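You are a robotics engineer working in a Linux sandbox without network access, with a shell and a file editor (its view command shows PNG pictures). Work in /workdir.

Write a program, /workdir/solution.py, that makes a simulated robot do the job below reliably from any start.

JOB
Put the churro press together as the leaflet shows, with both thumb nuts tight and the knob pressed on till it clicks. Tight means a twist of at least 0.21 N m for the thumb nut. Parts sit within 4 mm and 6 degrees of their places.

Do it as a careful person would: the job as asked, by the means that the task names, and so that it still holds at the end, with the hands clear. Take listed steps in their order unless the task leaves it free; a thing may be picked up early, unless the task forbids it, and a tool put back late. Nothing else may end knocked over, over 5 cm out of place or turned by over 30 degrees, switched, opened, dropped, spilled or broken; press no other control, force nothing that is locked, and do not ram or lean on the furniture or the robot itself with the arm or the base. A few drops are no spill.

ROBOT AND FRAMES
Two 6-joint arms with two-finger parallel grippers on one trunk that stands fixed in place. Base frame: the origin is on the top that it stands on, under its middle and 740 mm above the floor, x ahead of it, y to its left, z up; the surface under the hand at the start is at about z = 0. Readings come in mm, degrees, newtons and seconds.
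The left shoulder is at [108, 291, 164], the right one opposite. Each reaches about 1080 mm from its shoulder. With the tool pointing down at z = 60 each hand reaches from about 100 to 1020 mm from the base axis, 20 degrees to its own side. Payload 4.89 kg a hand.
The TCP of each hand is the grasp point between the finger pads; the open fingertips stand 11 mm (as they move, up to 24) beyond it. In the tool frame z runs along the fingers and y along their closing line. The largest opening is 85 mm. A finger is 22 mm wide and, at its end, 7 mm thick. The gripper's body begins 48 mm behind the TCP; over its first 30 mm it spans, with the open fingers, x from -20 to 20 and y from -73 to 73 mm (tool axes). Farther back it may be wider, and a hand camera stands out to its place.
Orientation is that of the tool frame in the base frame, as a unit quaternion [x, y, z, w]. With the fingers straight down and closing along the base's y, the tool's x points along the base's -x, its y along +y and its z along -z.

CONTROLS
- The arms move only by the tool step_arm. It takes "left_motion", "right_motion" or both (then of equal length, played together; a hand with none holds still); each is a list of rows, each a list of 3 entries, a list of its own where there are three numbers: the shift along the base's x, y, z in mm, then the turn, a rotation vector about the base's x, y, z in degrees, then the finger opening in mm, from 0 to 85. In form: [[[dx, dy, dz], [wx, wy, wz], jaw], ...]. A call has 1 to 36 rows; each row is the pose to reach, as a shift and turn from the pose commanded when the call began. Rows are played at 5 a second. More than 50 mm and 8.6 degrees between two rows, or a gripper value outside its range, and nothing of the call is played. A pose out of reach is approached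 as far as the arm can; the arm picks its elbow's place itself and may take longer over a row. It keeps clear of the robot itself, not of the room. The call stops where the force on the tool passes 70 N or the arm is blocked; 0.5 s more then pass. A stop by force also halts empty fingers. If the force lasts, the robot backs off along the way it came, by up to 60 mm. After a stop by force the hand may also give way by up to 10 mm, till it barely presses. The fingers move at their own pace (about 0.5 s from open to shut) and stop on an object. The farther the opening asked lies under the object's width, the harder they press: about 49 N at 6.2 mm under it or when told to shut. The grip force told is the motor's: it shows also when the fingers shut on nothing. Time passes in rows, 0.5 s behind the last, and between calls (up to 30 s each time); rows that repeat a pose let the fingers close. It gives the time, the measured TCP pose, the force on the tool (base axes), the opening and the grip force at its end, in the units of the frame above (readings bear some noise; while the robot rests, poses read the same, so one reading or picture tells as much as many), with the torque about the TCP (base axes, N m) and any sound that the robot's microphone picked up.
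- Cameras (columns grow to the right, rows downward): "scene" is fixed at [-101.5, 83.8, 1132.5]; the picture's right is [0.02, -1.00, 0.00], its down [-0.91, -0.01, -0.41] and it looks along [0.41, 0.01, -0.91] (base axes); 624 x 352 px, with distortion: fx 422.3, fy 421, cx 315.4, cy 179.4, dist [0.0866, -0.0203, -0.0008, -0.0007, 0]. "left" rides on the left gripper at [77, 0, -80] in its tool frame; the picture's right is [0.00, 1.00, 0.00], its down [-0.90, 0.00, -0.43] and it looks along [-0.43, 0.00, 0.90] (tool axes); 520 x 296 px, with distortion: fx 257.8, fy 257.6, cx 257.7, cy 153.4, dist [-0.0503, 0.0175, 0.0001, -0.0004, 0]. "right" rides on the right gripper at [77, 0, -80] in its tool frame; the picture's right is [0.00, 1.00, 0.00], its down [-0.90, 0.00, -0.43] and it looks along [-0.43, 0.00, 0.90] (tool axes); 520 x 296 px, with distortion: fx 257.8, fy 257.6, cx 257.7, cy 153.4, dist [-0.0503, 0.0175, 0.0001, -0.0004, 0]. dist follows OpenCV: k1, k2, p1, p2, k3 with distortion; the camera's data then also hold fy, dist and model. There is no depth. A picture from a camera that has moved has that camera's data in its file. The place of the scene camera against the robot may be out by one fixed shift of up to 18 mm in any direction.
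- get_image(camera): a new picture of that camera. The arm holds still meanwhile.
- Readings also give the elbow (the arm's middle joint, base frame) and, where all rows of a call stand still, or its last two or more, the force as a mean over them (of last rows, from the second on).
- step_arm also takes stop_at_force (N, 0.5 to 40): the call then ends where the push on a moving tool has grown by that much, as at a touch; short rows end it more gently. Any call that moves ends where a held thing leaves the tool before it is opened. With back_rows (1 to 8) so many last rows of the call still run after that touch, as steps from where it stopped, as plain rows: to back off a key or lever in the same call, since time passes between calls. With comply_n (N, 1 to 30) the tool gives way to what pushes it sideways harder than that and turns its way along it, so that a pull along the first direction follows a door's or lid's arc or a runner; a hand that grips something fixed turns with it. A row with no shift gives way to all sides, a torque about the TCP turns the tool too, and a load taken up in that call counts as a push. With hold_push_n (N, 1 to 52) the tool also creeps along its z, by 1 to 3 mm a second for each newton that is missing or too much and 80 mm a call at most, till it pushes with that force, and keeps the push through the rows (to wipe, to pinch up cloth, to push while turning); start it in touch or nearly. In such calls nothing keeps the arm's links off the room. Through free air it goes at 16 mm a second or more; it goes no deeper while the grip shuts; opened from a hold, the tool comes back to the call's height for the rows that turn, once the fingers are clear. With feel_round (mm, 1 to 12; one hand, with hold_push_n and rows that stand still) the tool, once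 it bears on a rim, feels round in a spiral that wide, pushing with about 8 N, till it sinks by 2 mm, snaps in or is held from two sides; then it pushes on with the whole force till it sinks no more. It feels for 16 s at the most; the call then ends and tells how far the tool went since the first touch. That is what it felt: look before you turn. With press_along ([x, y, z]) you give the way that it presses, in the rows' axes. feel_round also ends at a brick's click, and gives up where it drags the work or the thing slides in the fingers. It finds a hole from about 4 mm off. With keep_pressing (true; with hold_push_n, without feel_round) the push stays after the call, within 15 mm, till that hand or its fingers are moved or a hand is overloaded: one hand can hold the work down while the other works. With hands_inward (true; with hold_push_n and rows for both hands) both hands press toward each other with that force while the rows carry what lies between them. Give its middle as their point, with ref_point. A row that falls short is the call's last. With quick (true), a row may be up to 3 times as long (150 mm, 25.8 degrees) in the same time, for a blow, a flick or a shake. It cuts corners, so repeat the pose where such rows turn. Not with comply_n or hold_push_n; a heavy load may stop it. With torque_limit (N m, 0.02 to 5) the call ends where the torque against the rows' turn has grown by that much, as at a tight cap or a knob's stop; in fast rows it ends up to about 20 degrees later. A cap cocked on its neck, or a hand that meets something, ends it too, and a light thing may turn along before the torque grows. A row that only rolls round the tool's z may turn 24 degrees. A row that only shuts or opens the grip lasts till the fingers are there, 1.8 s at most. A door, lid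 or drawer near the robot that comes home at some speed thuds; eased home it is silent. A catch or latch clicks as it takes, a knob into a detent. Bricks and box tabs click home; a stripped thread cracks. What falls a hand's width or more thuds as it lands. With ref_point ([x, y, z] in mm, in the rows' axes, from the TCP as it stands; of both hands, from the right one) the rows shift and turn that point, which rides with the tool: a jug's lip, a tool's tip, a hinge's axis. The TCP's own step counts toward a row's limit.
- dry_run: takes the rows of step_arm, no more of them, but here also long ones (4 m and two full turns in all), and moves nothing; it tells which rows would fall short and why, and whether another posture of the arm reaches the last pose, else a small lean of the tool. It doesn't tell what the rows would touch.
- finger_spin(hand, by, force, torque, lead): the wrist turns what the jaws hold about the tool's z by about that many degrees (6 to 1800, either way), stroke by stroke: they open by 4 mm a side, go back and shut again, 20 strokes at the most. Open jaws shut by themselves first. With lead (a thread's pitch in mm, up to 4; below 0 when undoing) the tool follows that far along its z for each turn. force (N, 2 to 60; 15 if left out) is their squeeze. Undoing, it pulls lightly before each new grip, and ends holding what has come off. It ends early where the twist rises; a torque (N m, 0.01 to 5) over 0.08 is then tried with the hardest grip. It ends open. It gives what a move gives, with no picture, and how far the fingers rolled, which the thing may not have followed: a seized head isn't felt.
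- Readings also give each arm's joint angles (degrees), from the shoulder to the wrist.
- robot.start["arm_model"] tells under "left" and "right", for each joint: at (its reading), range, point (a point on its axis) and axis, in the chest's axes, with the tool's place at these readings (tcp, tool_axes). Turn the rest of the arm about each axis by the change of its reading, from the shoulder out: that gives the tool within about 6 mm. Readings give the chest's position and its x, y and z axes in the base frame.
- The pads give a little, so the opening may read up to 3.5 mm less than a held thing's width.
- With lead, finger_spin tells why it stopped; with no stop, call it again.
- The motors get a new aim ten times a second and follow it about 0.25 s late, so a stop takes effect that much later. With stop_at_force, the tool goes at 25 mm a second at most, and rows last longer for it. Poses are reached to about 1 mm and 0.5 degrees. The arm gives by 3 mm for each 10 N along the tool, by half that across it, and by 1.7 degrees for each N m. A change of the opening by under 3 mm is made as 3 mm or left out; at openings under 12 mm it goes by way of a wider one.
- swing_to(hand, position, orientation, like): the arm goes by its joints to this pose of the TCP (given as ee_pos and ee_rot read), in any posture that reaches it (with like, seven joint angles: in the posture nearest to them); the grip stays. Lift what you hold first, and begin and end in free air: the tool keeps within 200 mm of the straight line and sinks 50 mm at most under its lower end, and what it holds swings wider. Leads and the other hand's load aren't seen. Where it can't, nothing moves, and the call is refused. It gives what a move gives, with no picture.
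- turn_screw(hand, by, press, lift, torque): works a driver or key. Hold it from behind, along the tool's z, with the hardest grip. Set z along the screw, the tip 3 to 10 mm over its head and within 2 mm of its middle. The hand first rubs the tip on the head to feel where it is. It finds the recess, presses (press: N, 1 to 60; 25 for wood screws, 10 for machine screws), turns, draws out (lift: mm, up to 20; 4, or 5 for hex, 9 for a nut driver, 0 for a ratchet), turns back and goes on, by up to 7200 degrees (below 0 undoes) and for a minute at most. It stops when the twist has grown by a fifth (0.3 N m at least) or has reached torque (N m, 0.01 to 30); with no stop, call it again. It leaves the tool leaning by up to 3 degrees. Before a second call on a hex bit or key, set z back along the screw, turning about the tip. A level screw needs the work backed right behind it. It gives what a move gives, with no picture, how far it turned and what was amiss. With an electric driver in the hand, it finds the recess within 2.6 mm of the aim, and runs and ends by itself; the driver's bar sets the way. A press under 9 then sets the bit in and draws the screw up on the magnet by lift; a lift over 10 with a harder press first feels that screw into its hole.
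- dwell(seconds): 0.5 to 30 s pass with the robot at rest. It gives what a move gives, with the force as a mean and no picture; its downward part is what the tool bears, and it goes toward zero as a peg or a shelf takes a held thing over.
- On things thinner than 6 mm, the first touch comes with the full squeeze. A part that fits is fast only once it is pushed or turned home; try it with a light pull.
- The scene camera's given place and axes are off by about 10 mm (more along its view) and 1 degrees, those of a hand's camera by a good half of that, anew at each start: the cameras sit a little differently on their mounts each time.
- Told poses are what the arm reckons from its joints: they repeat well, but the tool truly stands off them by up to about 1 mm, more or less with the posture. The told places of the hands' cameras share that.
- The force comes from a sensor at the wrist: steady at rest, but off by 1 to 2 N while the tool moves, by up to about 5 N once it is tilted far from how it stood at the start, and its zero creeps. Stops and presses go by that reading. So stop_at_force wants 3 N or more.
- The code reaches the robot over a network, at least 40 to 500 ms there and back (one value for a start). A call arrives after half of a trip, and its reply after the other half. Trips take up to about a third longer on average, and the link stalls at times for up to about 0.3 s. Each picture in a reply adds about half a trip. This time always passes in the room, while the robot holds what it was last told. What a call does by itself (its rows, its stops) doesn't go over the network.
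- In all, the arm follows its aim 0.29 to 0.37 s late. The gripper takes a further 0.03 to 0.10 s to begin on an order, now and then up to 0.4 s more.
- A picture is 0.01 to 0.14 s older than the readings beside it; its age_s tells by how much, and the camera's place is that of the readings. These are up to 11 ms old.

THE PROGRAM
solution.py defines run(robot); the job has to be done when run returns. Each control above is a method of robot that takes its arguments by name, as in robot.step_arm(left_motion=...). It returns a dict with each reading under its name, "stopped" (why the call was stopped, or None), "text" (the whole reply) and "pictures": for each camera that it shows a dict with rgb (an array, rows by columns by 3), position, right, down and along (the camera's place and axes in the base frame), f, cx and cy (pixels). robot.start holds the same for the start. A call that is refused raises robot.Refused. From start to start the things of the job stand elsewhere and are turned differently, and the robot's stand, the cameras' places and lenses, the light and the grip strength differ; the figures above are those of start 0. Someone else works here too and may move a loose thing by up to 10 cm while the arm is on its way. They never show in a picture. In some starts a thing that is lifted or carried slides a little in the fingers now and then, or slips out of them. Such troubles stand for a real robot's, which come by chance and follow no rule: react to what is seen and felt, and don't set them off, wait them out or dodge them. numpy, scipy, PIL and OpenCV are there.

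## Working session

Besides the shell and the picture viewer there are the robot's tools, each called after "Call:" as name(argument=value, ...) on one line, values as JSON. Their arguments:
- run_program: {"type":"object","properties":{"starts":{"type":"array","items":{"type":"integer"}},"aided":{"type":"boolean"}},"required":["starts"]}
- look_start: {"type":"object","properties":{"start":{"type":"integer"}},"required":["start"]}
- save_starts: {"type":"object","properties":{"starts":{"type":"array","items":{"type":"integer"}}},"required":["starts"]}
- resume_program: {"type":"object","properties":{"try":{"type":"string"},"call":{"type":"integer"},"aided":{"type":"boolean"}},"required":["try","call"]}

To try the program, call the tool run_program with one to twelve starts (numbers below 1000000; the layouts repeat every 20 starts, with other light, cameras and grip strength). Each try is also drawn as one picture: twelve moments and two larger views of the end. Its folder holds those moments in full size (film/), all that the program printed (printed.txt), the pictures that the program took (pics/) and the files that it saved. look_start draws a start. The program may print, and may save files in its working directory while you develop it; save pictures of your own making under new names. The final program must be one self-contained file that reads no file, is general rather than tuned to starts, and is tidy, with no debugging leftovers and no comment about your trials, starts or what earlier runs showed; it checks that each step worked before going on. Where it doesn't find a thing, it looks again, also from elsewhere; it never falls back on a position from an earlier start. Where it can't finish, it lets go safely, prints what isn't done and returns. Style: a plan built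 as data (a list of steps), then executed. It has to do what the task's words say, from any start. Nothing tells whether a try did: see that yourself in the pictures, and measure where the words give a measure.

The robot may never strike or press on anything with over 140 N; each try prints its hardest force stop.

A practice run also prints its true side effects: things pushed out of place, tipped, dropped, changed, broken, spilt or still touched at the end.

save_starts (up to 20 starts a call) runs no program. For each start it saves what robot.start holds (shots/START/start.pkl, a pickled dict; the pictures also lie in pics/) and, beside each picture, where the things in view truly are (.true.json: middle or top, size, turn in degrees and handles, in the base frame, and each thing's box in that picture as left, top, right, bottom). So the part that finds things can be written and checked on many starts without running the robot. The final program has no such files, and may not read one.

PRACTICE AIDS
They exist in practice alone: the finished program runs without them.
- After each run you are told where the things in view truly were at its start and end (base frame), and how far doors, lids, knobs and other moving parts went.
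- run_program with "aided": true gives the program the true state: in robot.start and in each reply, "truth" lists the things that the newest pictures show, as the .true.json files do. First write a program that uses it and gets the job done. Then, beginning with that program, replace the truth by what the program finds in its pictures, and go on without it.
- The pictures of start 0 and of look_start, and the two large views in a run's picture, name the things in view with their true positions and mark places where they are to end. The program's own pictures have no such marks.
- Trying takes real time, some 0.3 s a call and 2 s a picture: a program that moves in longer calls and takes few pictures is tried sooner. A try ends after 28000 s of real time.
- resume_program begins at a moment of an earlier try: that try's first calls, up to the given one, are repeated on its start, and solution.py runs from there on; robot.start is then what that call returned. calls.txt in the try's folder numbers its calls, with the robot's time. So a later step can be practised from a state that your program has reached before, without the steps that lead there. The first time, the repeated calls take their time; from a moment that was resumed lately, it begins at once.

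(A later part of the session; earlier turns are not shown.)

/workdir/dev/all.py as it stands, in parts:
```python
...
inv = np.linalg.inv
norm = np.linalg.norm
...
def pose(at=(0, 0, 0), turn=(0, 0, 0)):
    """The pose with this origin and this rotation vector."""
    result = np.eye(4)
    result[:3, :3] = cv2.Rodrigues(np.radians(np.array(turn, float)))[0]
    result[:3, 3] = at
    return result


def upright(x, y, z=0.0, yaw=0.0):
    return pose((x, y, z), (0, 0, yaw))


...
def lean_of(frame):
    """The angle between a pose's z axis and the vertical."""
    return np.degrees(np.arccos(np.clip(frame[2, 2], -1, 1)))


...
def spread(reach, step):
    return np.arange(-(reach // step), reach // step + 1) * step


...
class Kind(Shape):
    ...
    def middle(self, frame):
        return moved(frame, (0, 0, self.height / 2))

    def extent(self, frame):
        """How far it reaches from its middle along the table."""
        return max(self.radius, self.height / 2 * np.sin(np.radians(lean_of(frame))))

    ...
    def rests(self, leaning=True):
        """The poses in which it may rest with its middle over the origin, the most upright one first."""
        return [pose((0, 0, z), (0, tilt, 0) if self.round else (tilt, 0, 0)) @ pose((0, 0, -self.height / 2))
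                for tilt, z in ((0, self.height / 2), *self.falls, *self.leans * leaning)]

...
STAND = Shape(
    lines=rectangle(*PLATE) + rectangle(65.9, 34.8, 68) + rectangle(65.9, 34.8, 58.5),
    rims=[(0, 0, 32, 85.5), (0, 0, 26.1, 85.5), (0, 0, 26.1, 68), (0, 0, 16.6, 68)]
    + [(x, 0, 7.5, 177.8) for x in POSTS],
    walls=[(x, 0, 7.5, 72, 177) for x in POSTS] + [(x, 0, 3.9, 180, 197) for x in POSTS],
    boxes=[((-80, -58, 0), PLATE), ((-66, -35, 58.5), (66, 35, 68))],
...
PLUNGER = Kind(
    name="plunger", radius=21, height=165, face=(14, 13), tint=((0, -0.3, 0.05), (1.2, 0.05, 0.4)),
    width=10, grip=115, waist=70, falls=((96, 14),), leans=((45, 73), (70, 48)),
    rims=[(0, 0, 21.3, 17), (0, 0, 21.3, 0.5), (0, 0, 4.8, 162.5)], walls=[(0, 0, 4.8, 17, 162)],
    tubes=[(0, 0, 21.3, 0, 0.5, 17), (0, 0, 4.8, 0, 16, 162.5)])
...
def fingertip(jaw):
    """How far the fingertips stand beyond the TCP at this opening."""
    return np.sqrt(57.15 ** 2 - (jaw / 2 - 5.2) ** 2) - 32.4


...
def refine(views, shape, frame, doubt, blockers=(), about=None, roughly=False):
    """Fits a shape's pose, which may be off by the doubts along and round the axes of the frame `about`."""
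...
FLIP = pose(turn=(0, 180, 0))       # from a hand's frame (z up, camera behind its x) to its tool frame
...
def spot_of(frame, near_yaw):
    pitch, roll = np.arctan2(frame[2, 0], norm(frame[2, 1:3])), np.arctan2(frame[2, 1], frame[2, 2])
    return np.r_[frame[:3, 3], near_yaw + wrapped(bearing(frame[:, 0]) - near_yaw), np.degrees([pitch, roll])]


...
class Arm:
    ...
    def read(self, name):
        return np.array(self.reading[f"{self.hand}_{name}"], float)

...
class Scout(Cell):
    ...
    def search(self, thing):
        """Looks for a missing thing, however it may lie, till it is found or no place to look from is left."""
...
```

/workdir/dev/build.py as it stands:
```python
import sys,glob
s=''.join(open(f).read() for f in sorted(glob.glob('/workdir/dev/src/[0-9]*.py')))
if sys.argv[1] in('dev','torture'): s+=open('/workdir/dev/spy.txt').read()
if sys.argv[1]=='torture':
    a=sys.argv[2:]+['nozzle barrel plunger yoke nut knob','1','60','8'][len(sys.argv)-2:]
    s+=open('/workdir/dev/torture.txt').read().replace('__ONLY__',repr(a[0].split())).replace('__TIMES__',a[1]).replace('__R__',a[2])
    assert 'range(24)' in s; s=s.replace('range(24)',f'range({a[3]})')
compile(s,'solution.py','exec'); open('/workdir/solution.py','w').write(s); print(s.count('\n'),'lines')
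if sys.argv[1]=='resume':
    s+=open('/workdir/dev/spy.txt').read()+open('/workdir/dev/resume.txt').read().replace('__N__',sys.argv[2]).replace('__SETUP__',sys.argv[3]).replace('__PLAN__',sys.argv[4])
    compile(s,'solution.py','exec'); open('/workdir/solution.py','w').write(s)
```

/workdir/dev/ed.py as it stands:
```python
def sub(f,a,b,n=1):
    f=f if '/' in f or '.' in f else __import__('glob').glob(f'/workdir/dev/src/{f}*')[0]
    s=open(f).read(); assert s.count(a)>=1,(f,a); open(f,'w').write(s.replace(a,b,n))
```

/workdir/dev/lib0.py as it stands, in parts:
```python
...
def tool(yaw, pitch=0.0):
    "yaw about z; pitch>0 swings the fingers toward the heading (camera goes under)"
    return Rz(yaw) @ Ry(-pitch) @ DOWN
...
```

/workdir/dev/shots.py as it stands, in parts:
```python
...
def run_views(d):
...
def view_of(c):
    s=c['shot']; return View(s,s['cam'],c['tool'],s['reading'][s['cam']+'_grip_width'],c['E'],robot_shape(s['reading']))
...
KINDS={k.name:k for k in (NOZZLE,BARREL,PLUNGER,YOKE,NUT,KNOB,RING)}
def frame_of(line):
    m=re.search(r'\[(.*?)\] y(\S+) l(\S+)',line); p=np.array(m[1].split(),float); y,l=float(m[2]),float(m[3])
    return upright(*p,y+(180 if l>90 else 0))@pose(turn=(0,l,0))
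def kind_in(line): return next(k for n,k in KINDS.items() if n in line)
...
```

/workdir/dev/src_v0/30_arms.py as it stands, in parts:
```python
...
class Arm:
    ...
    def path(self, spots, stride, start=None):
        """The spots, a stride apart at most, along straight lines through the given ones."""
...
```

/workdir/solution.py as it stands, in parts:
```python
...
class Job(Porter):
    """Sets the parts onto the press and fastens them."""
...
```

```bash
cd /workdir/runs/037_start73; n=$(grep -n "plunger slipped" log.txt | head -1 | cut -d: -f1); m=$(grep -n "Done: plunger" log.txt | cut -d: -f1); sed -n "$((n-14)),${m}p" log.txt | grep -v "   fit\|   rec \(wood\|yoke\|thumb\|knob\)" | sed -E "s/T \[[^]]*\] //; s/\{'stop_at_force': ([0-9.]+)\}/s\1/; s/stopped in row ([0-9]+).*/STOP \1/" | cut -c1-135 | head -120
```

```text
SIGHT plunger err [-0.   0.2 -0.5] tilt 0 yaw 64.0 
  #114 275.2 l n1  [340.3, 300.5, 197.0] F [-0.1, -0.3, 0.6] w 33.5 0.1  
  #115 278.5 l n12 s6.0 [339.8, 300.2, 139.8] F [0.0, -0.6, 0.4] w 33.5 0.1  
  #116 pic 34 left
   rec plunger [339.8 300.2   0. ] y58.9 l0.0 merit 0.74 n141
SIGHT plunger err [-0.2  0.2 -0.5] tilt 0 yaw 64.0 
  #117 280.0 l n1  [339.8, 300.2, 139.9] F [0.0, -0.3, 0.6] w 33.5 0.0  
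LOSE plunger [339.8 300.2  82.5]
  #118 281.5 l n2  [339.8, 300.2, 140.0] F [-0.4, -0.7, 0.5] w 10.0 43.8  
  #119 284.2 l n9 s15 [339.5, 300.2, 184.4] F [-0.1, -0.4, -0.2] w 10.0 44.0  
  #120 pic 35 left
CHECK_GRIP [  -0.3   -0.  -140.1] y0.0 l0.3 nominal -139.7 lean 0 err [-0.8  0.8 -0.2] tilt 0 yaw 64.0 
INSERT plunger into the barrel -135
  #121 287.4 l n17  [334.5, 250.3, 282.9] F [0.1, -0.5, -0.3] w 0.0 35.4 STOP 7
Setback: the plunger slipped out of the fingers
LOSE plunger [334.  250.9 225.3]
  #122 290.8 l n12  [346.7, 353.2, 300.4] F [0.0, -0.3, 0.1] w 0.0 35.7  
  #123 pic 36 left
  #124 294.9 l n13  [231.7, 264.2, 300.4] F [0.0, -0.6, 0.9] w 0.0 35.0  
  #125 pic 37 left
  #126 298.8 l n13  [321.4, 148.0, 300.6] F [-0.4, -0.3, 0.4] w 0.0 35.6  
  #127 pic 38 left
  #128 335.8 l n28  [462.1, 326.3, 243.1] F [-0.5, -0.8, 0.3] w 0.0 35.3  
  #129 337.7 l n5 s6.0 [462.2, 326.3, 217.7] F [-0.2, -0.8, 0.4] w 0.0 35.6  
  #130 pic 39 left
  #131 342.1 l n15  [353.0, 262.7, 242.5] F [0.1, -0.1, -0.2] w 0.0 35.8  
  #132 344.0 l n5 s6.0 [353.2, 262.6, 218.0] F [0.5, -1.3, -0.6] w 0.0 35.5  
  #133 pic 40 left
  #134 348.3 l n15  [450.8, 181.4, 218.0] F [-0.3, -0.4, 0.8] w 0.0 35.1  
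  #135 pic 41 left
   idn plunger 3 views [352.9 258.   19.8] y-2.7 l70.0 merit 0.59 n284
FIND_LYING plunger 3 views [354.  258.   19.2] y-2.3 l65.8 err [ 1.2 -0.  -0.9] tilt 65 yaw 72.0 [195s]
PLAN plunger left turn 0 slant 85 goal [301.5 226.6  22.6] y-117.2 l96.0 park 0 
  #136 359.6 l n2  [450.8, 181.5, 218.0] F [-0.4, 0.0, 1.2] w 34.1 0.1  
  #137 363.7 l n16  [413.5, 256.3, 234.7] F [0.4, -0.4, -0.8] w 34.1 0.0  
  #138 pic 42 left
   rec plunger [355.1 259.7  19.2] y-4.7 l65.8 merit 0.60 n68
SIGHT plunger err [ 2.1 -1.4 -0.9] tilt 65 yaw 72.0 
  #139 365.3 l n1  [414.8, 255.1, 234.8] F [-0.1, -0.6, -1.6] w 34.1 0.0  
  #140 370.6 l n22 s6.0 [414.6, 255.1, 125.3] F [0.4, -1.0, -0.9] w 34.1 0.1  
  #141 pic 43 left
   rec plunger [354.2 257.8  19.2] y-2.1 l65.8 merit 0.71 n182
SIGHT plunger err [ 1.4  0.1 -0.9] tilt 65 yaw 72.0 
  #142 372.2 l n1  [413.7, 255.2, 125.4] F [0.1, -0.2, -1.1] w 34.1 0.1  
  #143 375.7 l n13 s6.0 [414.0, 256.1, 61.0] F [0.2, -0.9, -1.0] w 34.1 0.1  
  #144 pic 44 left
   rec plunger [352.5 258.8  19.2] y-3.7 l65.8 merit 0.65 n234
SIGHT plunger err [-0.4 -1.  -0.9] tilt 65 yaw 72.0 
  #145 377.3 l n1  [411.8, 255.3, 61.3] F [0.3, -0.5, -1.3] w 34.1 0.0  
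LOSE plunger [427.6 254.   53.1]
  #146 378.8 l n2  [411.8, 255.3, 61.2] F [0.1, -0.7, -1.8] w 9.6 43.4  
  #147 381.7 l n10 s15 [411.6, 255.4, 106.2] F [-0.1, -0.3, -1.9] w 9.6 43.5  
  #148 pic 45 left
CHECK_GRIP [-69.2  -0.3 -20.9] y2.9 l86.6 nominal -139.7 lean 67 err [ 1.3 -0.1 -2.6] tilt 65 yaw 71.0 
PUT_DOWN [301.5 226.6  22.6] y-117.2 l96.0
  #149 387.1 l n17  [334.4, 290.7, 185.6] F [-0.3, -0.4, -0.4] w 10.0 43.6  
  #150 390.3 l n25 s6.0 [334.3, 290.5, 135.9] F [0.3, -1.2, 2.0] w 10.0 43.6 STOP 12
Setback: the left hand touched something on its way down
  #151 pic 46 left
PUT_DOWN [294.4 368.5  22.6] y122.8 l96.0
  #152 395.8 l n17  [333.7, 308.0, 135.9] F [-1.0, -0.2, 1.1] w 10.0 43.7  
  #153 397.0 l n15 s6.0 [334.0, 308.0, 135.9] F [0.4, -0.5, 1.4] w 10.0 43.6 STOP 2
Setback: the left hand touched something on its way down
  #154 pic 47 left
PUT_DOWN [383.4 230.7  22.6] y-57.2 l96.0
  #155 403.9 l n24  [344.0, 291.0, 136.0] F [0.0, -0.5, -0.7] w 10.0 44.4  
  #156 405.1 l n15 s6.0 [344.2, 290.9, 136.0] F [0.5, -0.5, 0.1] w 10.0 44.2 STOP 2
Setback: the left hand touched something on its way down
  #157 pic 48 left
PUT_DOWN [ 364.4 -119.3   22.6] y131.9 l96.0
  #158 414.9 l n32  [412.9, -172.1, 261.6] F [-0.2, -0.4, 0.4] w 10.0 43.6  
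  #159 421.2 l n36 s6.0 [413.2, -172.3, 135.8] F [0.1, -1.1, 1.6] w 10.0 43.8 STOP 28
Setback: the left hand touched something on its way down
  #160 pic 49 left
PUT_DOWN [ 339.  -197.3   22.6] y-168.1 l96.0
  #161 425.0 l n9  [409.3, -181.9, 135.9] F [-0.4, -0.3, 1.2] w 10.0 43.7  
  #162 426.3 l n15 s6.0 [409.3, -182.1, 135.8] F [-0.1, -0.9, 1.8] w 10.0 44.1 STOP 3
Setback: the left hand touched something on its way down
  #163 pic 50 left
PUT_DOWN [ 366.8 -157.3   22.6] y129.8 l96.0
  #164 430.1 l n9  [412.8, -211.6, 136.0] F [-0.5, 0.0, 0.0] w 10.0 43.9  
  #165 431.4 l n15 s6.0 [412.8, -211.6, 136.0] F [-0.6, -0.3, 1.2] w 10.0 43.9 STOP 3
Setback: the left hand touched something on its way down
  #166 pic 51 left
PUT_DOWN [ 338.4 -234.3   22.6] y-170.2 l96.0
  #167 435.2 l n9  [409.1, -221.7, 135.7] F [-0.1, -0.3, 1.0] w 10.0 43.7  
  #168 436.5 l n15 s6.0 [409.1, -221.8, 135.7] F [0.2, -0.5, 1.7] w 10.0 43.8 STOP 2
Setback: the left hand touched something on its way down
  #169 pic 52 left
PUT_DOWN [ 447.6 -143.3   22.6] y69.8 l96.0
  #170 442.0 l n17  [423.6, -210.4, 135.9] F [-0.3, 0.0, 0.5] w 10.0 43.6  
  #171 443.3 l n15 s6.0 [423.6, -210.5, 135.9] F [-0.6, 0.0, 1.0] w 10.0 44.2 STOP 2
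Setback: the left hand touched something on its way down
  #172 pic 53 left
PUT_DOWN [ 391.  -297.4   22.6] y-110.2 l96.0
  #173 450.2 l n24  [415.5, -230.1, 135.6] F [-0.1, -0.5, 0.8] w 10.0 44.3  
  #174 451.4 l n15 s6.0 [415.4, -230.3, 135.6] F [-0.1, -0.4, 0.8] w 10.0 44.0 STOP 2
Setback: the left hand touched something on its way down
  #175 pic 54 left
PUT_DOWN [ 368.9 -195.6   22.6] y127.9 l96.0
  #176 456.9 l n17  [413.5, -251.7, 135.7] F [-1.1, -0.3, 1.4] w 10.0 44.1  
  #177 458.1 l n15 s6.0 [413.6, -251.7, 135.7] F [-0.7, -0.5, 1.9] w 10.0 44.2 STOP 2
Setback: the left hand touched something on its way down
  #178 pic 55 left
PUT_DOWN [ 338.  -271.6   22.6] y-172.1 l96.0
  #179 461.9 l n9  [409.4, -261.1, 135.7] F [-0.5, -0.6, 0.6] w 10.0 43.7  
  #180 463.2 l n15 s6.0 [409.4, -261.1, 135.7] F [0.0, -0.6, 0.8] w 10.0 43.7 STOP 3
Setback: the left hand touched something on its way down
  #181 pic 56 left
PUT_DOWN [ 450.2 -184.3   22.6] y67.9 l96.0
  #182 466.8 l n17  [404.8, -240.5, 135.4] F [-0.5, -0.5, 0.5] w 0.0 34.5 STOP 9
Setback: the plunger slipped out of the fingers
LOSE plunger [ 410.5 -249.1  117.4]
  #183 471.7 l n20 s12 [404.8, -240.2, 235.4] F [-0.3, -0.6, 1.0] w 0.0 35.4  
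  #184 476.7 l n19  [65.3, 195.8, 359.7] F [-0.5, -0.8, -0.3] w 0.0 35.2  
  #185 481.6 r n20  [400.4, -146.2, 300.2] F [-1.8, 1.0, 1.5] w 21.6 0.1  
  #186 pic 57 right
  #187 485.5 r n13  [307.5, -259.6, 300.0] F [-0.7, 0.6, 1.6] w 21.6 0.1  
  #188 pic 58 right
  #189 489.4 r n13  [421.5, -352.1, 300.7] F [-1.6, 1.4, 1.2] w 21.6 0.0  
```

```bash
cd /workdir/dev; cat > t73.py <<'E'
from shots import *
V=run_views('037_start73'); ims=[]
for i in (45,46,47,49):
    c=V[i]; print(i,[ (t['centre'],t['tilt'],t['yaw']) for t in c['truth'] if t['name']=='plunger'], spot_of(c['tool']@FLIP,0).round(1)); print('\n'.join(l for l in c['lines'] if 'fit' in l))
    ims.append(c['shot']['rgb'][...,::-1])
cv2.imwrite(M,np.vstack([np.hstack(ims[:2]),np.hstack(ims[2:])]))
E
OMP_NUM_THREADS=1 python t73.py; cd /workdir/runs/037_start73; n=$(grep -n "#189 " log.txt | head -1 | cut -d: -f1); m=$(grep -n "Done: plunger" log.txt | cut -d: -f1); sed -n "$n,${m}p" log.txt | grep  "^[A-Z]" | grep -v "SIGHT\|LOSE" | cut -c1-135
```

```text
45 [([428.0, 254.0, 98.0], 65, 71.0)] [411.2 255.2 106.1  -3.7  19.2  -0. ]

46 [([328.0, 277.0, 85.0], 9, 126.0)] [334.1 290.7 135.9  62.8  -9.3  -0.2]

47 [([326.0, 320.0, 85.0], 9, 6.0)] [333.8 307.9 135.9 -57.1  -9.1   0.1]

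49 [([411.0, -171.0, 85.0], 11, 18.0)] [ 413.1 -172.7  135.8  -48.3   -9.4   -0.3]

FIND_LYING plunger 3 views [ 412.1 -254.4    0. ] y0.0 l0.0 err [-0.9 -0.4 -0.5] tilt 0 yaw 38.0 [203s]
PLAN plunger right turn 0 slant 0 goal [259.1  99.5  79.3] y45.0 l0.0 park 0 
CALIBRATE right 5 [ 0.2 -3.5  1.2 -0.4 -0.5  0.1] [259.5  99.7  -0.2] y90.1 l0.0 merit 0.70 n1197 
PLAN plunger right turn 0 slant 0 goal [259.1  99.5  79.3] y45.0 l0.0 park 0 
CHECK_GRIP [  -0.2    0.4 -141. ] y-0.0 l0.3 nominal -139.7 lean 0 err [-1.3 -0.2 -1.5] tilt 0 yaw 38.0 
INSERT plunger into the barrel -45
Setback: the plunger slipped out of the fingers
FIND_LYING plunger 3 views [438.2 -30.4  23. ] y105.9 l96.0 err [-0.4 -0.4  0.3] tilt 96 yaw 64.0 [212s]
PLAN plunger right turn 0 slant 45 goal [ 379.2 -100.4    0. ] y27.8 l0.0 park 0 
CHECK_GRIP [-49.4  -0.3 -69. ] y-0.7 l45.2 nominal -139.7 lean 96 err [ 0.1  0.7 -1.4] tilt 96 yaw 61.0 
PUT_DOWN [ 379.2 -100.4    0. ] y27.8 l0.0
Setback: the plunger slipped out of the fingers
FIND_LYING plunger 3 views [ 327.9 -144.2   24.5] y134.5 l97.0 err [-0.6 -0.5  0.5] tilt 96 yaw 52.0 [212s]
PLAN plunger right turn 0 slant 45 goal [ 339.3 -180.4    0. ] y-40.7 l0.0 park 0 
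CHECK_GRIP [-49.1   0.4 -70.2] y0.2 l44.5 nominal -139.7 lean 97 err [-0.7  0.6 -1. ] tilt 96 yaw 52.0 
PUT_DOWN [ 339.3 -180.4    0. ] y-40.7 l0.0
Setback: the plunger slipped out of the fingers
FIND_LYING plunger 3 views [ 356.  -136.3   23. ] y137.3 l96.0 err [-1.7 -0.9  0.3] tilt 96 yaw 55.0 [208s]
PLAN plunger none 
PLAN plunger none 
PLAN plunger none 
PLAN plunger none 
PLAN plunger none 
SHOVE plunger True 
FIND_LYING plunger 3 views [429.8 -81.6  23. ] y116.3 l96.0 err [ 0.2 -0.1  0.3] tilt 96 yaw -1.0 [199s]
PLAN plunger right turn 0 slant 45 goal [ 379.2 -100.4    0. ] y87.8 l0.0 park 0 
CHECK_GRIP [-49.7   0.  -68.8] y-0.3 l45.4 nominal -139.7 lean 97 err [-0.7  0.5 -1.4] tilt 97 yaw -2.0 
PUT_DOWN [ 379.2 -100.4    0. ] y87.8 l0.0
CHECK_GRIP [-49.5  -0.  -69. ] y-0.2 l45.3 nominal -139.7 lean 0 err [-1.   1.4 -1.5] tilt 0 yaw -104.0 
PLAN plunger right turn 300 slant 0 goal [259.1  99.5  79.3] y90.0 l0.0 park 0 
CHECK_GRIP [  -0.3   -0.1 -141.1] y0.0 l0.0 nominal -139.7 lean 0 err [-1.3 -0.1 -0.9] tilt 0 yaw -104.0 
INSERT plunger into the barrel 0
CHECK_GRIP [  -0.3    0.  -141.1] y0.0 l0.1 nominal -139.7 lean 0 err [ 0.5 -0.5 -1.8] tilt 0 yaw -42.0 
INSERT bears at [259.8  99.4  77.9] y89.8 l0.4 stand [259.5  99.8  -0.2] y90.1 l0.0 
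INSPECT plunger [259.   98.9  78.8] y90.1 l0.0 fixed True err [-1.  -1.1 -0.7] tilt 0 yaw -42.0 
Done: plunger into the barrel
```

View /workdir/work/m.png

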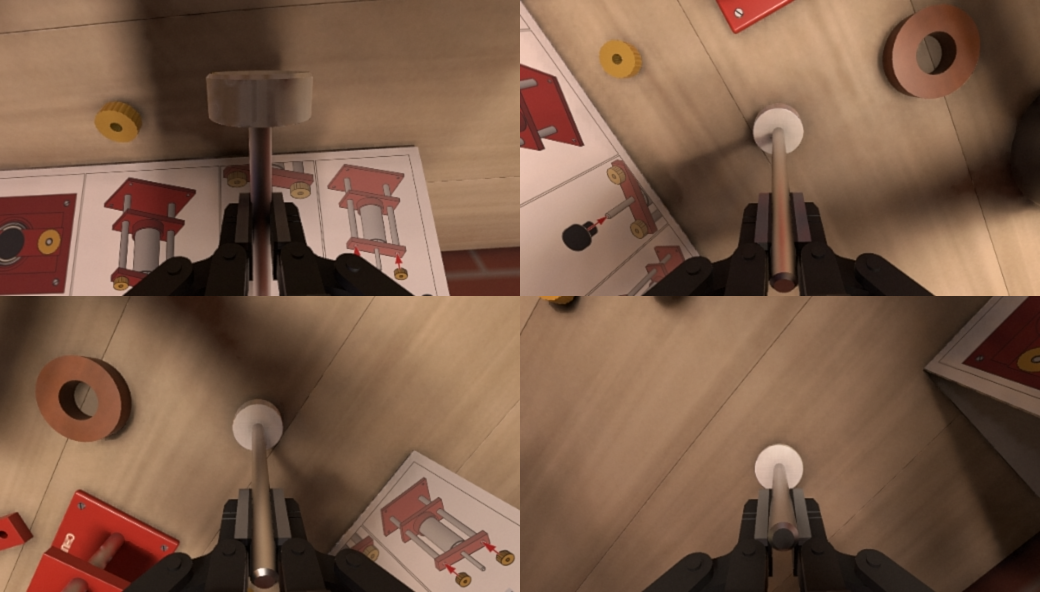

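```bash
cd /workdir/dev; cat > p2.py <<'E'
from ed import sub
sub('25','''def standing(views''','''def swung(view, kind, frame, pads, blockers):
    """The best match for a held thing that may have swung far round the jaws' line, and slid along its length."""
    slide = np.eye(6)[2 if kind.round else 0] * kind.extent(kind.rests()[1]) * 0.8
    starts = [pads @ pose(turn=(0, angle, 0)) @ inv(pads) @ frame for angle in spread(180, 4)]
    rough = max((refine([view], kind, start, slide, blockers, start, roughly=True) for start in starts),
                key=lambda match: (match.merit - 0.2) * match.count)
    return refine([view], kind, rough.frame, (6, 0.5, 6, 0.7, 4.5, 0), blockers, pads)


def standing(views''')
E
python p2.py; cat > t73.py <<'E'
from shots import *
V=run_views('037_start73'); ims=[]
solids=[(STAND,upright(259.5,99.7,0,90))]
grip=pose((-69.2,-0.3,-20.9),(0,86.6,0))
for i in range(45,57):
    c=V[i]; v=view_of(c); hand=v.tool@FLIP; pads=hand@pose((0,0,10-fingertip(10))); t=time.time()
    m=swung(v,PLUNGER,hand@grip,pads,solids); T=[t for t in c['truth'] if t['name']=='plunger'][0]
    print(i,PLUNGER.middle(m.frame)-T['centre'],round(lean_of(m.frame)),T['tilt'],round(m.merit,2),m.count,round(time.time()-t,1))
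E
OMP_NUM_THREADS=1 python t73.py; grep -l "sits badly" /workdir/runs/0[23]*/log.txt
```

```text
45 [ 1.38 -0.5  -3.74] 68 65 0.62 182 0.8
46 [-0.41  0.52 -1.09] 10 9 0.73 123 0.7
47 [-0.04  0.32 -1.24] 9 9 0.79 123 0.7
48 [-1.07  1.07 -0.27] 10 9 0.79 124 0.7
49 [-0.15  0.66 -0.86] 12 11 0.87 125 0.7
50 [-1.05 -0.04  5.19] 11 11 0.83 129 0.7
51 [-0.06  1.01 -0.97] 12 12 0.87 125 0.7
52 [-0.64  0.16  1.64] 12 11 0.88 126 0.7
53 [ 0.56  0.74 -0.48] 12 11 0.86 127 0.7
54 [-0.28  0.1  -0.64] 12 12 0.83 126 0.7
55 [-0.27  0.47 -1.35] 12 12 0.85 126 0.6
56 [ 0.11  0.11 -0.69] 12 12 0.87 125 0.6
```

```bash
cd /workdir/dev; cat > tsw.py <<'E'
from shots import *
import os
NAMES = {'nozzle': 'star nozzle', 'barrel': 'press barrel', 'yoke': 'yoke bar', 'knob': 'plunger knob'}
for d in sys.argv[1:]:
    d=os.path.basename(d); V=run_views(d); name=None; L=open(f'/workdir/runs/{d}/log.txt').read()
    stand=frame_of(re.search(r'FIND_STANDING.*\n.*',L)[0].split('\n')[1])
    for c in V:
        ls=[l for l in c['lines'] if l.startswith('CHECK_GRIP')]
        if ls and name and c['truth']:
            kind=KINDS[name]; p=np.array(re.search(r'\[(.*?)\]',ls[0])[1].split(),float); l=float(re.search(r' l(\S+)',ls[0])[1])
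            v=view_of(c); hand=v.tool@FLIP; pads=hand@pose((0,0,10-fingertip(kind.width))); solids=[(STAND,stand)]
            same=max((refine([v],kind,hand@pose(p,(0,s*l,0)),(1.4,0.5,1.4,0.7,1.4,0),solids,pads) for s in (1,-1)),key=lambda m:m.merit)
            m=swung(v,kind,same.frame,pads,solids); T=[t for t in c['truth'] if t['name']==NAMES.get(name,name)]
            if T:
                e=lambda m:min(norm(kind.middle(m.frame)-t['centre']) for t in T)
                print(d,c['i'],name[-5:],f'same {same.merit:.2f} {same.count} e{e(same):.0f} swung {m.merit:.2f} {m.count} e{e(m):.0f} dl{lean_of(inv(same.frame)@m.frame):.0f} gain {m.merit*min(same.count,2*m.count)-same.merit*same.count:.1f}',flush=True)
        for l in c['lines']:
            if l.startswith('SIGHT'): name=kind_in(l).name
E
export OMP_NUM_THREADS=1; (timeout 560 python tsw.py /workdir/runs/036_* /workdir/runs/035_start4[68] > /tmp/s1.txt 2>&1 & timeout 560 python tsw.py /workdir/runs/037_* /workdir/runs/035_start50 > /tmp/s2.txt 2>&1; wait); cat /tmp/s1.txt /tmp/s2.txt | wc -l; cat /tmp/s1.txt /tmp/s2.txt | awk '{print $NF, $0}' | sort -gr | head -16 | cut -d' ' -f2-; echo; cat /tmp/s1.txt /tmp/s2.txt | sort -k5 -g | head -6
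```

```text
496
035_start46 39 ozzle same 0.58 126 e2 swung 0.76 115 e14 dl147 gain 22.7
035_start48 399 knob same 0.33 90 e4 swung 0.50 96 e17 dl170 gain 15.2
037_start64 102 knob same 0.46 66 e2 swung 0.69 69 e1 dl7 gain 15.0
035_start50 194 b nut same 0.56 81 e1 swung 0.73 74 e2 dl159 gain 14.0
037_start72 63 b nut same 0.64 71 e1 swung 0.74 63 e2 dl167 gain 7.3
036_start61 66 arrel same 0.75 175 e2 swung 0.79 177 e2 dl1 gain 6.9
036_start55 90 knob same 0.55 56 e0 swung 0.65 42 e6 dl20 gain 5.8
035_start48 433 knob same 0.45 86 e2 swung 0.51 116 e2 dl180 gain 5.0
035_start48 460 knob same 0.59 63 e3 swung 0.66 64 e5 dl75 gain 4.6
035_start50 247 b nut same 0.70 61 e1 swung 0.76 60 e4 dl8 gain 3.7
037_start74 19 ozzle same 0.65 121 e1 swung 0.68 118 e3 dl11 gain 3.6
036_start57 51 unger same 0.75 121 e3 swung 0.77 128 e14 dl1 gain 2.9
037_start71 34 arrel same 0.64 181 e1 swung 0.66 189 e1 dl0 gain 2.8
035_start48 423 knob same 0.59 113 e2 swung 0.61 104 e2 dl2 gain 2.2
037_start67 55 knob same 0.60 80 e2 swung 0.63 80 e2 dl1 gain 2.1
037_start65 43 ozzle same 0.69 107 e3 swung 0.71 115 e2 dl4 gain 2.1

035_start48 178 b nut same 0.50 83 e1 swung 0.50 83 e1 dl0 gain -0.0
035_start48 191 b nut same 0.67 93 e1 swung 0.68 93 e1 dl0 gain 0.1
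035_start48 192 b nut same 0.66 93 e1 swung 0.66 93 e0 dl0 gain 0.1
035_start48 197 b nut same 0.71 90 e1 swung 0.71 90 e1 dl0 gain 0.4
035_start48 303 b nut same 0.63 74 e1 swung 0.63 74 e2 dl1 gain 0.0
035_start48 304 b nut same 0.72 74 e1 swung 0.72 73 e1 dl0 gain 0.3
```

```bash
cd /workdir/dev; cat > p3.py <<'E'
from ed import sub
sub('25','''    """The best match for a held thing that may have swung far round the jaws' line, and slid along its length."""
    slide = np.eye(6)[2 if kind.round else 0] * kind.extent(kind.rests()[1]) * 0.8
''','''    """The best match for a held thing that may have swung far round the jaws' line, and slid along its length."""
    slide = (0, 0, 0.4 * kind.height, 0, 0, 0)
''')
sub('50','''        sway = (0.7, 1.4, 0) if kind.height > 50 else (0, 0, 0)
''','''        long = kind.height > 50
        sway = (0.7, 1.4, 0) if long else (0, 0, 0)
''')
sub('50','''        match, _ = max((same, 0), (slid, 2.5), (free, 8),     # a change must be borne out by so many more edge points
                       key=lambda fit: fit[0].merit * min(same.count, 2 * fit[0].count) - fit[1])
''','''        fits = [(same, 0), (slid, 2.5), (free, 8)]      # a change must be borne out by so many more edge points
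        if long:
            fits.append((swung(view, kind, frame, pads, self.solids()), 20))
        match, _ = max(fits, key=lambda fit: fit[0].merit * min(same.count, 2 * fit[0].count) - fit[1])
''')
E
python p3.py; awk 'length>120' src/*.py; cat resume.txt; grep -n "^150\|^149\|^151" /workdir/runs/037_start73/calls.txt | cut -c1-150; sed -n '/FIND_STANDING/,+10p' /workdir/runs/037_start73/log.txt | head -11; grep "^CALIB" /workdir/runs/037_start73/log.txt
```

```text
# ================================================================ practice harness: goes on from a resumed moment
_run2 = run
_survey = Job.survey


def _r_survey(job):
    search, job.search = job.search, lambda thing: None
    _survey(job); job.search = search
    __SETUP__


Job.survey = _r_survey


def run(robot):
    st = pickle.load(open('/workdir/shots/__N__/start.pkl', 'rb'))
    for k, v in st.items():
        if k not in robot.start and k != 'pictures': robot.start[k] = v
    __PLAN__
    _run2(robot)
149:149 387.1 s step_arm
150:150 390.3 s step_arm
151:151 390.6 s get_image
FIND_STANDING 10 views
    - [259.1  99.5   0.3] y90.0 l0.0
    - [555.8 178.2   0. ] y89.8 l0.0
    wooden ring [180.3 270.    0. ] y0.0 l0.0
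    nozzle [312.2 233.    0. ] y0.0 l0.0
    barrel [328.2  -6.6   0. ] y0.0 l0.0
    plunger [191.5 416.9   0. ] y0.0 l0.0
    yoke [124.1  55.9   0. ] y49.9 l0.0
    thumb nut [ 182.4 -182.6    0. ] y0.0 l0.0
    thumb nut [410.4 151.7   0. ] y0.0 l0.0
    knob [ 243.6 -113.7    0. ] y0.0 l0.0 [23s]
CALIBRATE left 5 [ -1.9  -2.9 -10.    0.2   0.4   1. ] [260.2 100.2   0.2] y90.0 l0.0 merit 0.70 n659 
CALIBRATE right 5 [ 0.3 -3.   0.6 -0.3 -0.6  0.2] [259.1  99.5   0.3] y90.0 l0.0 merit 0.69 n701 
CALIBRATE left 5 [-2.1 -3.  -9.8  0.1  0.5  0.9] [259.9 100.2   0.6] y90.0 l0.0 merit 0.71 n1966 
CALIBRATE right 5 [ 0.2 -3.5  1.2 -0.4 -0.5  0.1] [259.5  99.7  -0.2] y90.1 l0.0 merit 0.70 n1197 
```

```bash
cd /workdir/dev; ls /workdir/shots | tr '\n' ' '; cat > setup73.txt <<'E'

def _s(job):
    job.stand.frame=upright(259.1,99.5,0.3,90); job.leaflet.frame=upright(555.8,178.2,0,89.8)
    for t,p in zip(job.loose,[(180.3,270),(259.5,100,56),(259.5,100,79),None,(124.1,55.9,0,49.9),(182.4,-182.6),(410.4,151.7),(243.6,-113.7)]): t.frame=p and upright(*p)
    job.parts[0].fixed=job.parts[1].fixed=True
    job.mount_errors.update(left=np.array([-2.1,-3,-9.8,0.1,0.5,0.9]),right=np.array([0.3,-3,0.6,-0.3,-0.6,0.2]))
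    a=job.arms[0]; a.stand=upright(259.9,100.2,0.6,90); a.load=job.parts[2]; a.jaw=0; a.grip=pose((-69.2,-0.3,-20.9),(0,86.6,0))
Job.survey=_s
E
python build.py resume 13 "pass" "del PLAN[3:], PLAN[:2]"; cat setup73.txt >> /workdir/solution.py
```

```text
0 1 10 11 12 13 14 15 16 17 18 19 2 3 4 5 6 7 8 9 1842 lines
```

Call:
resume_program(try="037_start73", call=150, aided=true)

```text
start 73: the program ran to its end; ended at 461 s after 32 calls; force stops 0; side effects: none; picture: runs/038_start73/film.png
truly, at the start (base frame, mm): star nozzle middle [312.0, 232.0, 12.0], turned -72.0 degrees; press barrel middle [329.0, -7.0, 50.0], turned -62.0 degrees; plunger middle [192.0, 417.0, 83.0], turned 125.0 degrees; yoke bar middle [124.0, 56.0, 6.0], turned -130.0 degrees; thumb nut middle [183.0, -182.0, 8.0], turned 162.0 degrees; thumb nut middle [411.0, 152.0, 8.0], turned -179.0 degrees; plunger knob middle [245.0, -113.0, 17.0], turned 42.0 degrees; leaflet middle [555.0, 177.0, 133.0], turned -90.0 degrees
truly, at the end (base frame, mm): press barrel middle [260.0, 99.0, 129.0], turned -42.0 degrees; plunger middle [260.0, 99.0, 162.0], turned 18.0 degrees; yoke bar middle [124.0, 56.0, 6.0], turned -130.0 degrees; thumb nut middle [183.0, -182.0, 8.0], turned 162.0 degrees; thumb nut middle [411.0, 152.0, 8.0], turned -179.0 degrees; plunger knob middle [245.0, -113.0, 17.0], turned 42.0 degrees; wooden ring middle [180.0, 270.0, 10.0], turned -90.0 degrees
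 done 1
```

```bash
cd /workdir/runs/038_start73; grep -v "   fit\|   rec \|pic " log.txt | sed -E "s/T \[[^]]*\] //; s/\{'stop_at_force': ([0-9.]+)\}/s\1/; s/stopped in row ([0-9]+).*/STOP \1/" | cut -c1-135 | head -18; cd /workdir/dev; python build.py dev
```

```text
CHECK_GRIP [  -6.5    0.3 -136.2] y0.0 l0.4 nominal -139.7 lean 10 err [ 0.   0.4 -1.3] tilt 9 yaw 126.0 
PUT_DOWN [339.1 299.5   0. ] y2.8 l0.0
  #2 395.9 l n13  [344.4, 300.0, 216.8] F [-0.1, -0.3, -0.7] w 10.0 44.5  
CHECK_GRIP [  -6.5    0.2 -135.8] y0.0 l0.1 nominal -139.7 lean 1 err [0.3 0.3 0.4] tilt 1 yaw 66.0 
  #4 398.8 l n1  [345.4, 299.9, 216.2] F [-0.2, -0.9, -0.5] w 10.0 44.2  
  #5 404.3 l n36 s5 [345.7, 299.7, 135.6] F [0.1, -0.6, 1.1] w 10.0 43.2 STOP 24
  #6 405.8 l n2  [345.7, 299.7, 135.6] F [0.2, -0.2, 0.9] w 21.6 0.1  
  #7 409.5 l n14 s12 [345.4, 299.7, 205.7] F [0.1, -0.4, -0.4] w 21.6 0.0  
  #8 411.6 l n6 s12 [345.2, 299.7, 235.7] F [-0.4, -0.3, -0.4] w 21.6 0.1  
PLAN plunger left turn 0 slant 0 goal [259.1  99.5  79.3] y-45.0 l0.0 park 0 
  #9 414.1 l n2  [345.3, 299.7, 235.6] F [-0.3, -0.5, 0.2] w 33.5 0.1  
  #10 415.4 l n2  [338.9, 300.1, 234.4] F [0.1, -0.3, 0.1] w 33.5 0.1  
SIGHT plunger err [ 0.4 -0.2 -0.5] tilt 0 yaw 66.0 
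  #12 417.0 l n1  [339.8, 300.2, 235.5] F [-0.3, -0.3, 0.0] w 33.5 0.0  
  #13 419.4 l n8 s6.0 [339.4, 300.0, 196.9] F [-0.4, -0.6, 0.6] w 33.5 0.2  
SIGHT plunger err [ 0.3 -0.1 -0.5] tilt 0 yaw 66.0 
  #15 421.0 l n1  [339.4, 300.0, 197.0] F [-0.7, -0.8, 0.6] w 33.5 0.0  
  #16 424.3 l n12 s6.0 [339.1, 300.1, 140.0] F [-0.2, -1.0, 0.3] w 33.5 0.1  
1950 lines
```

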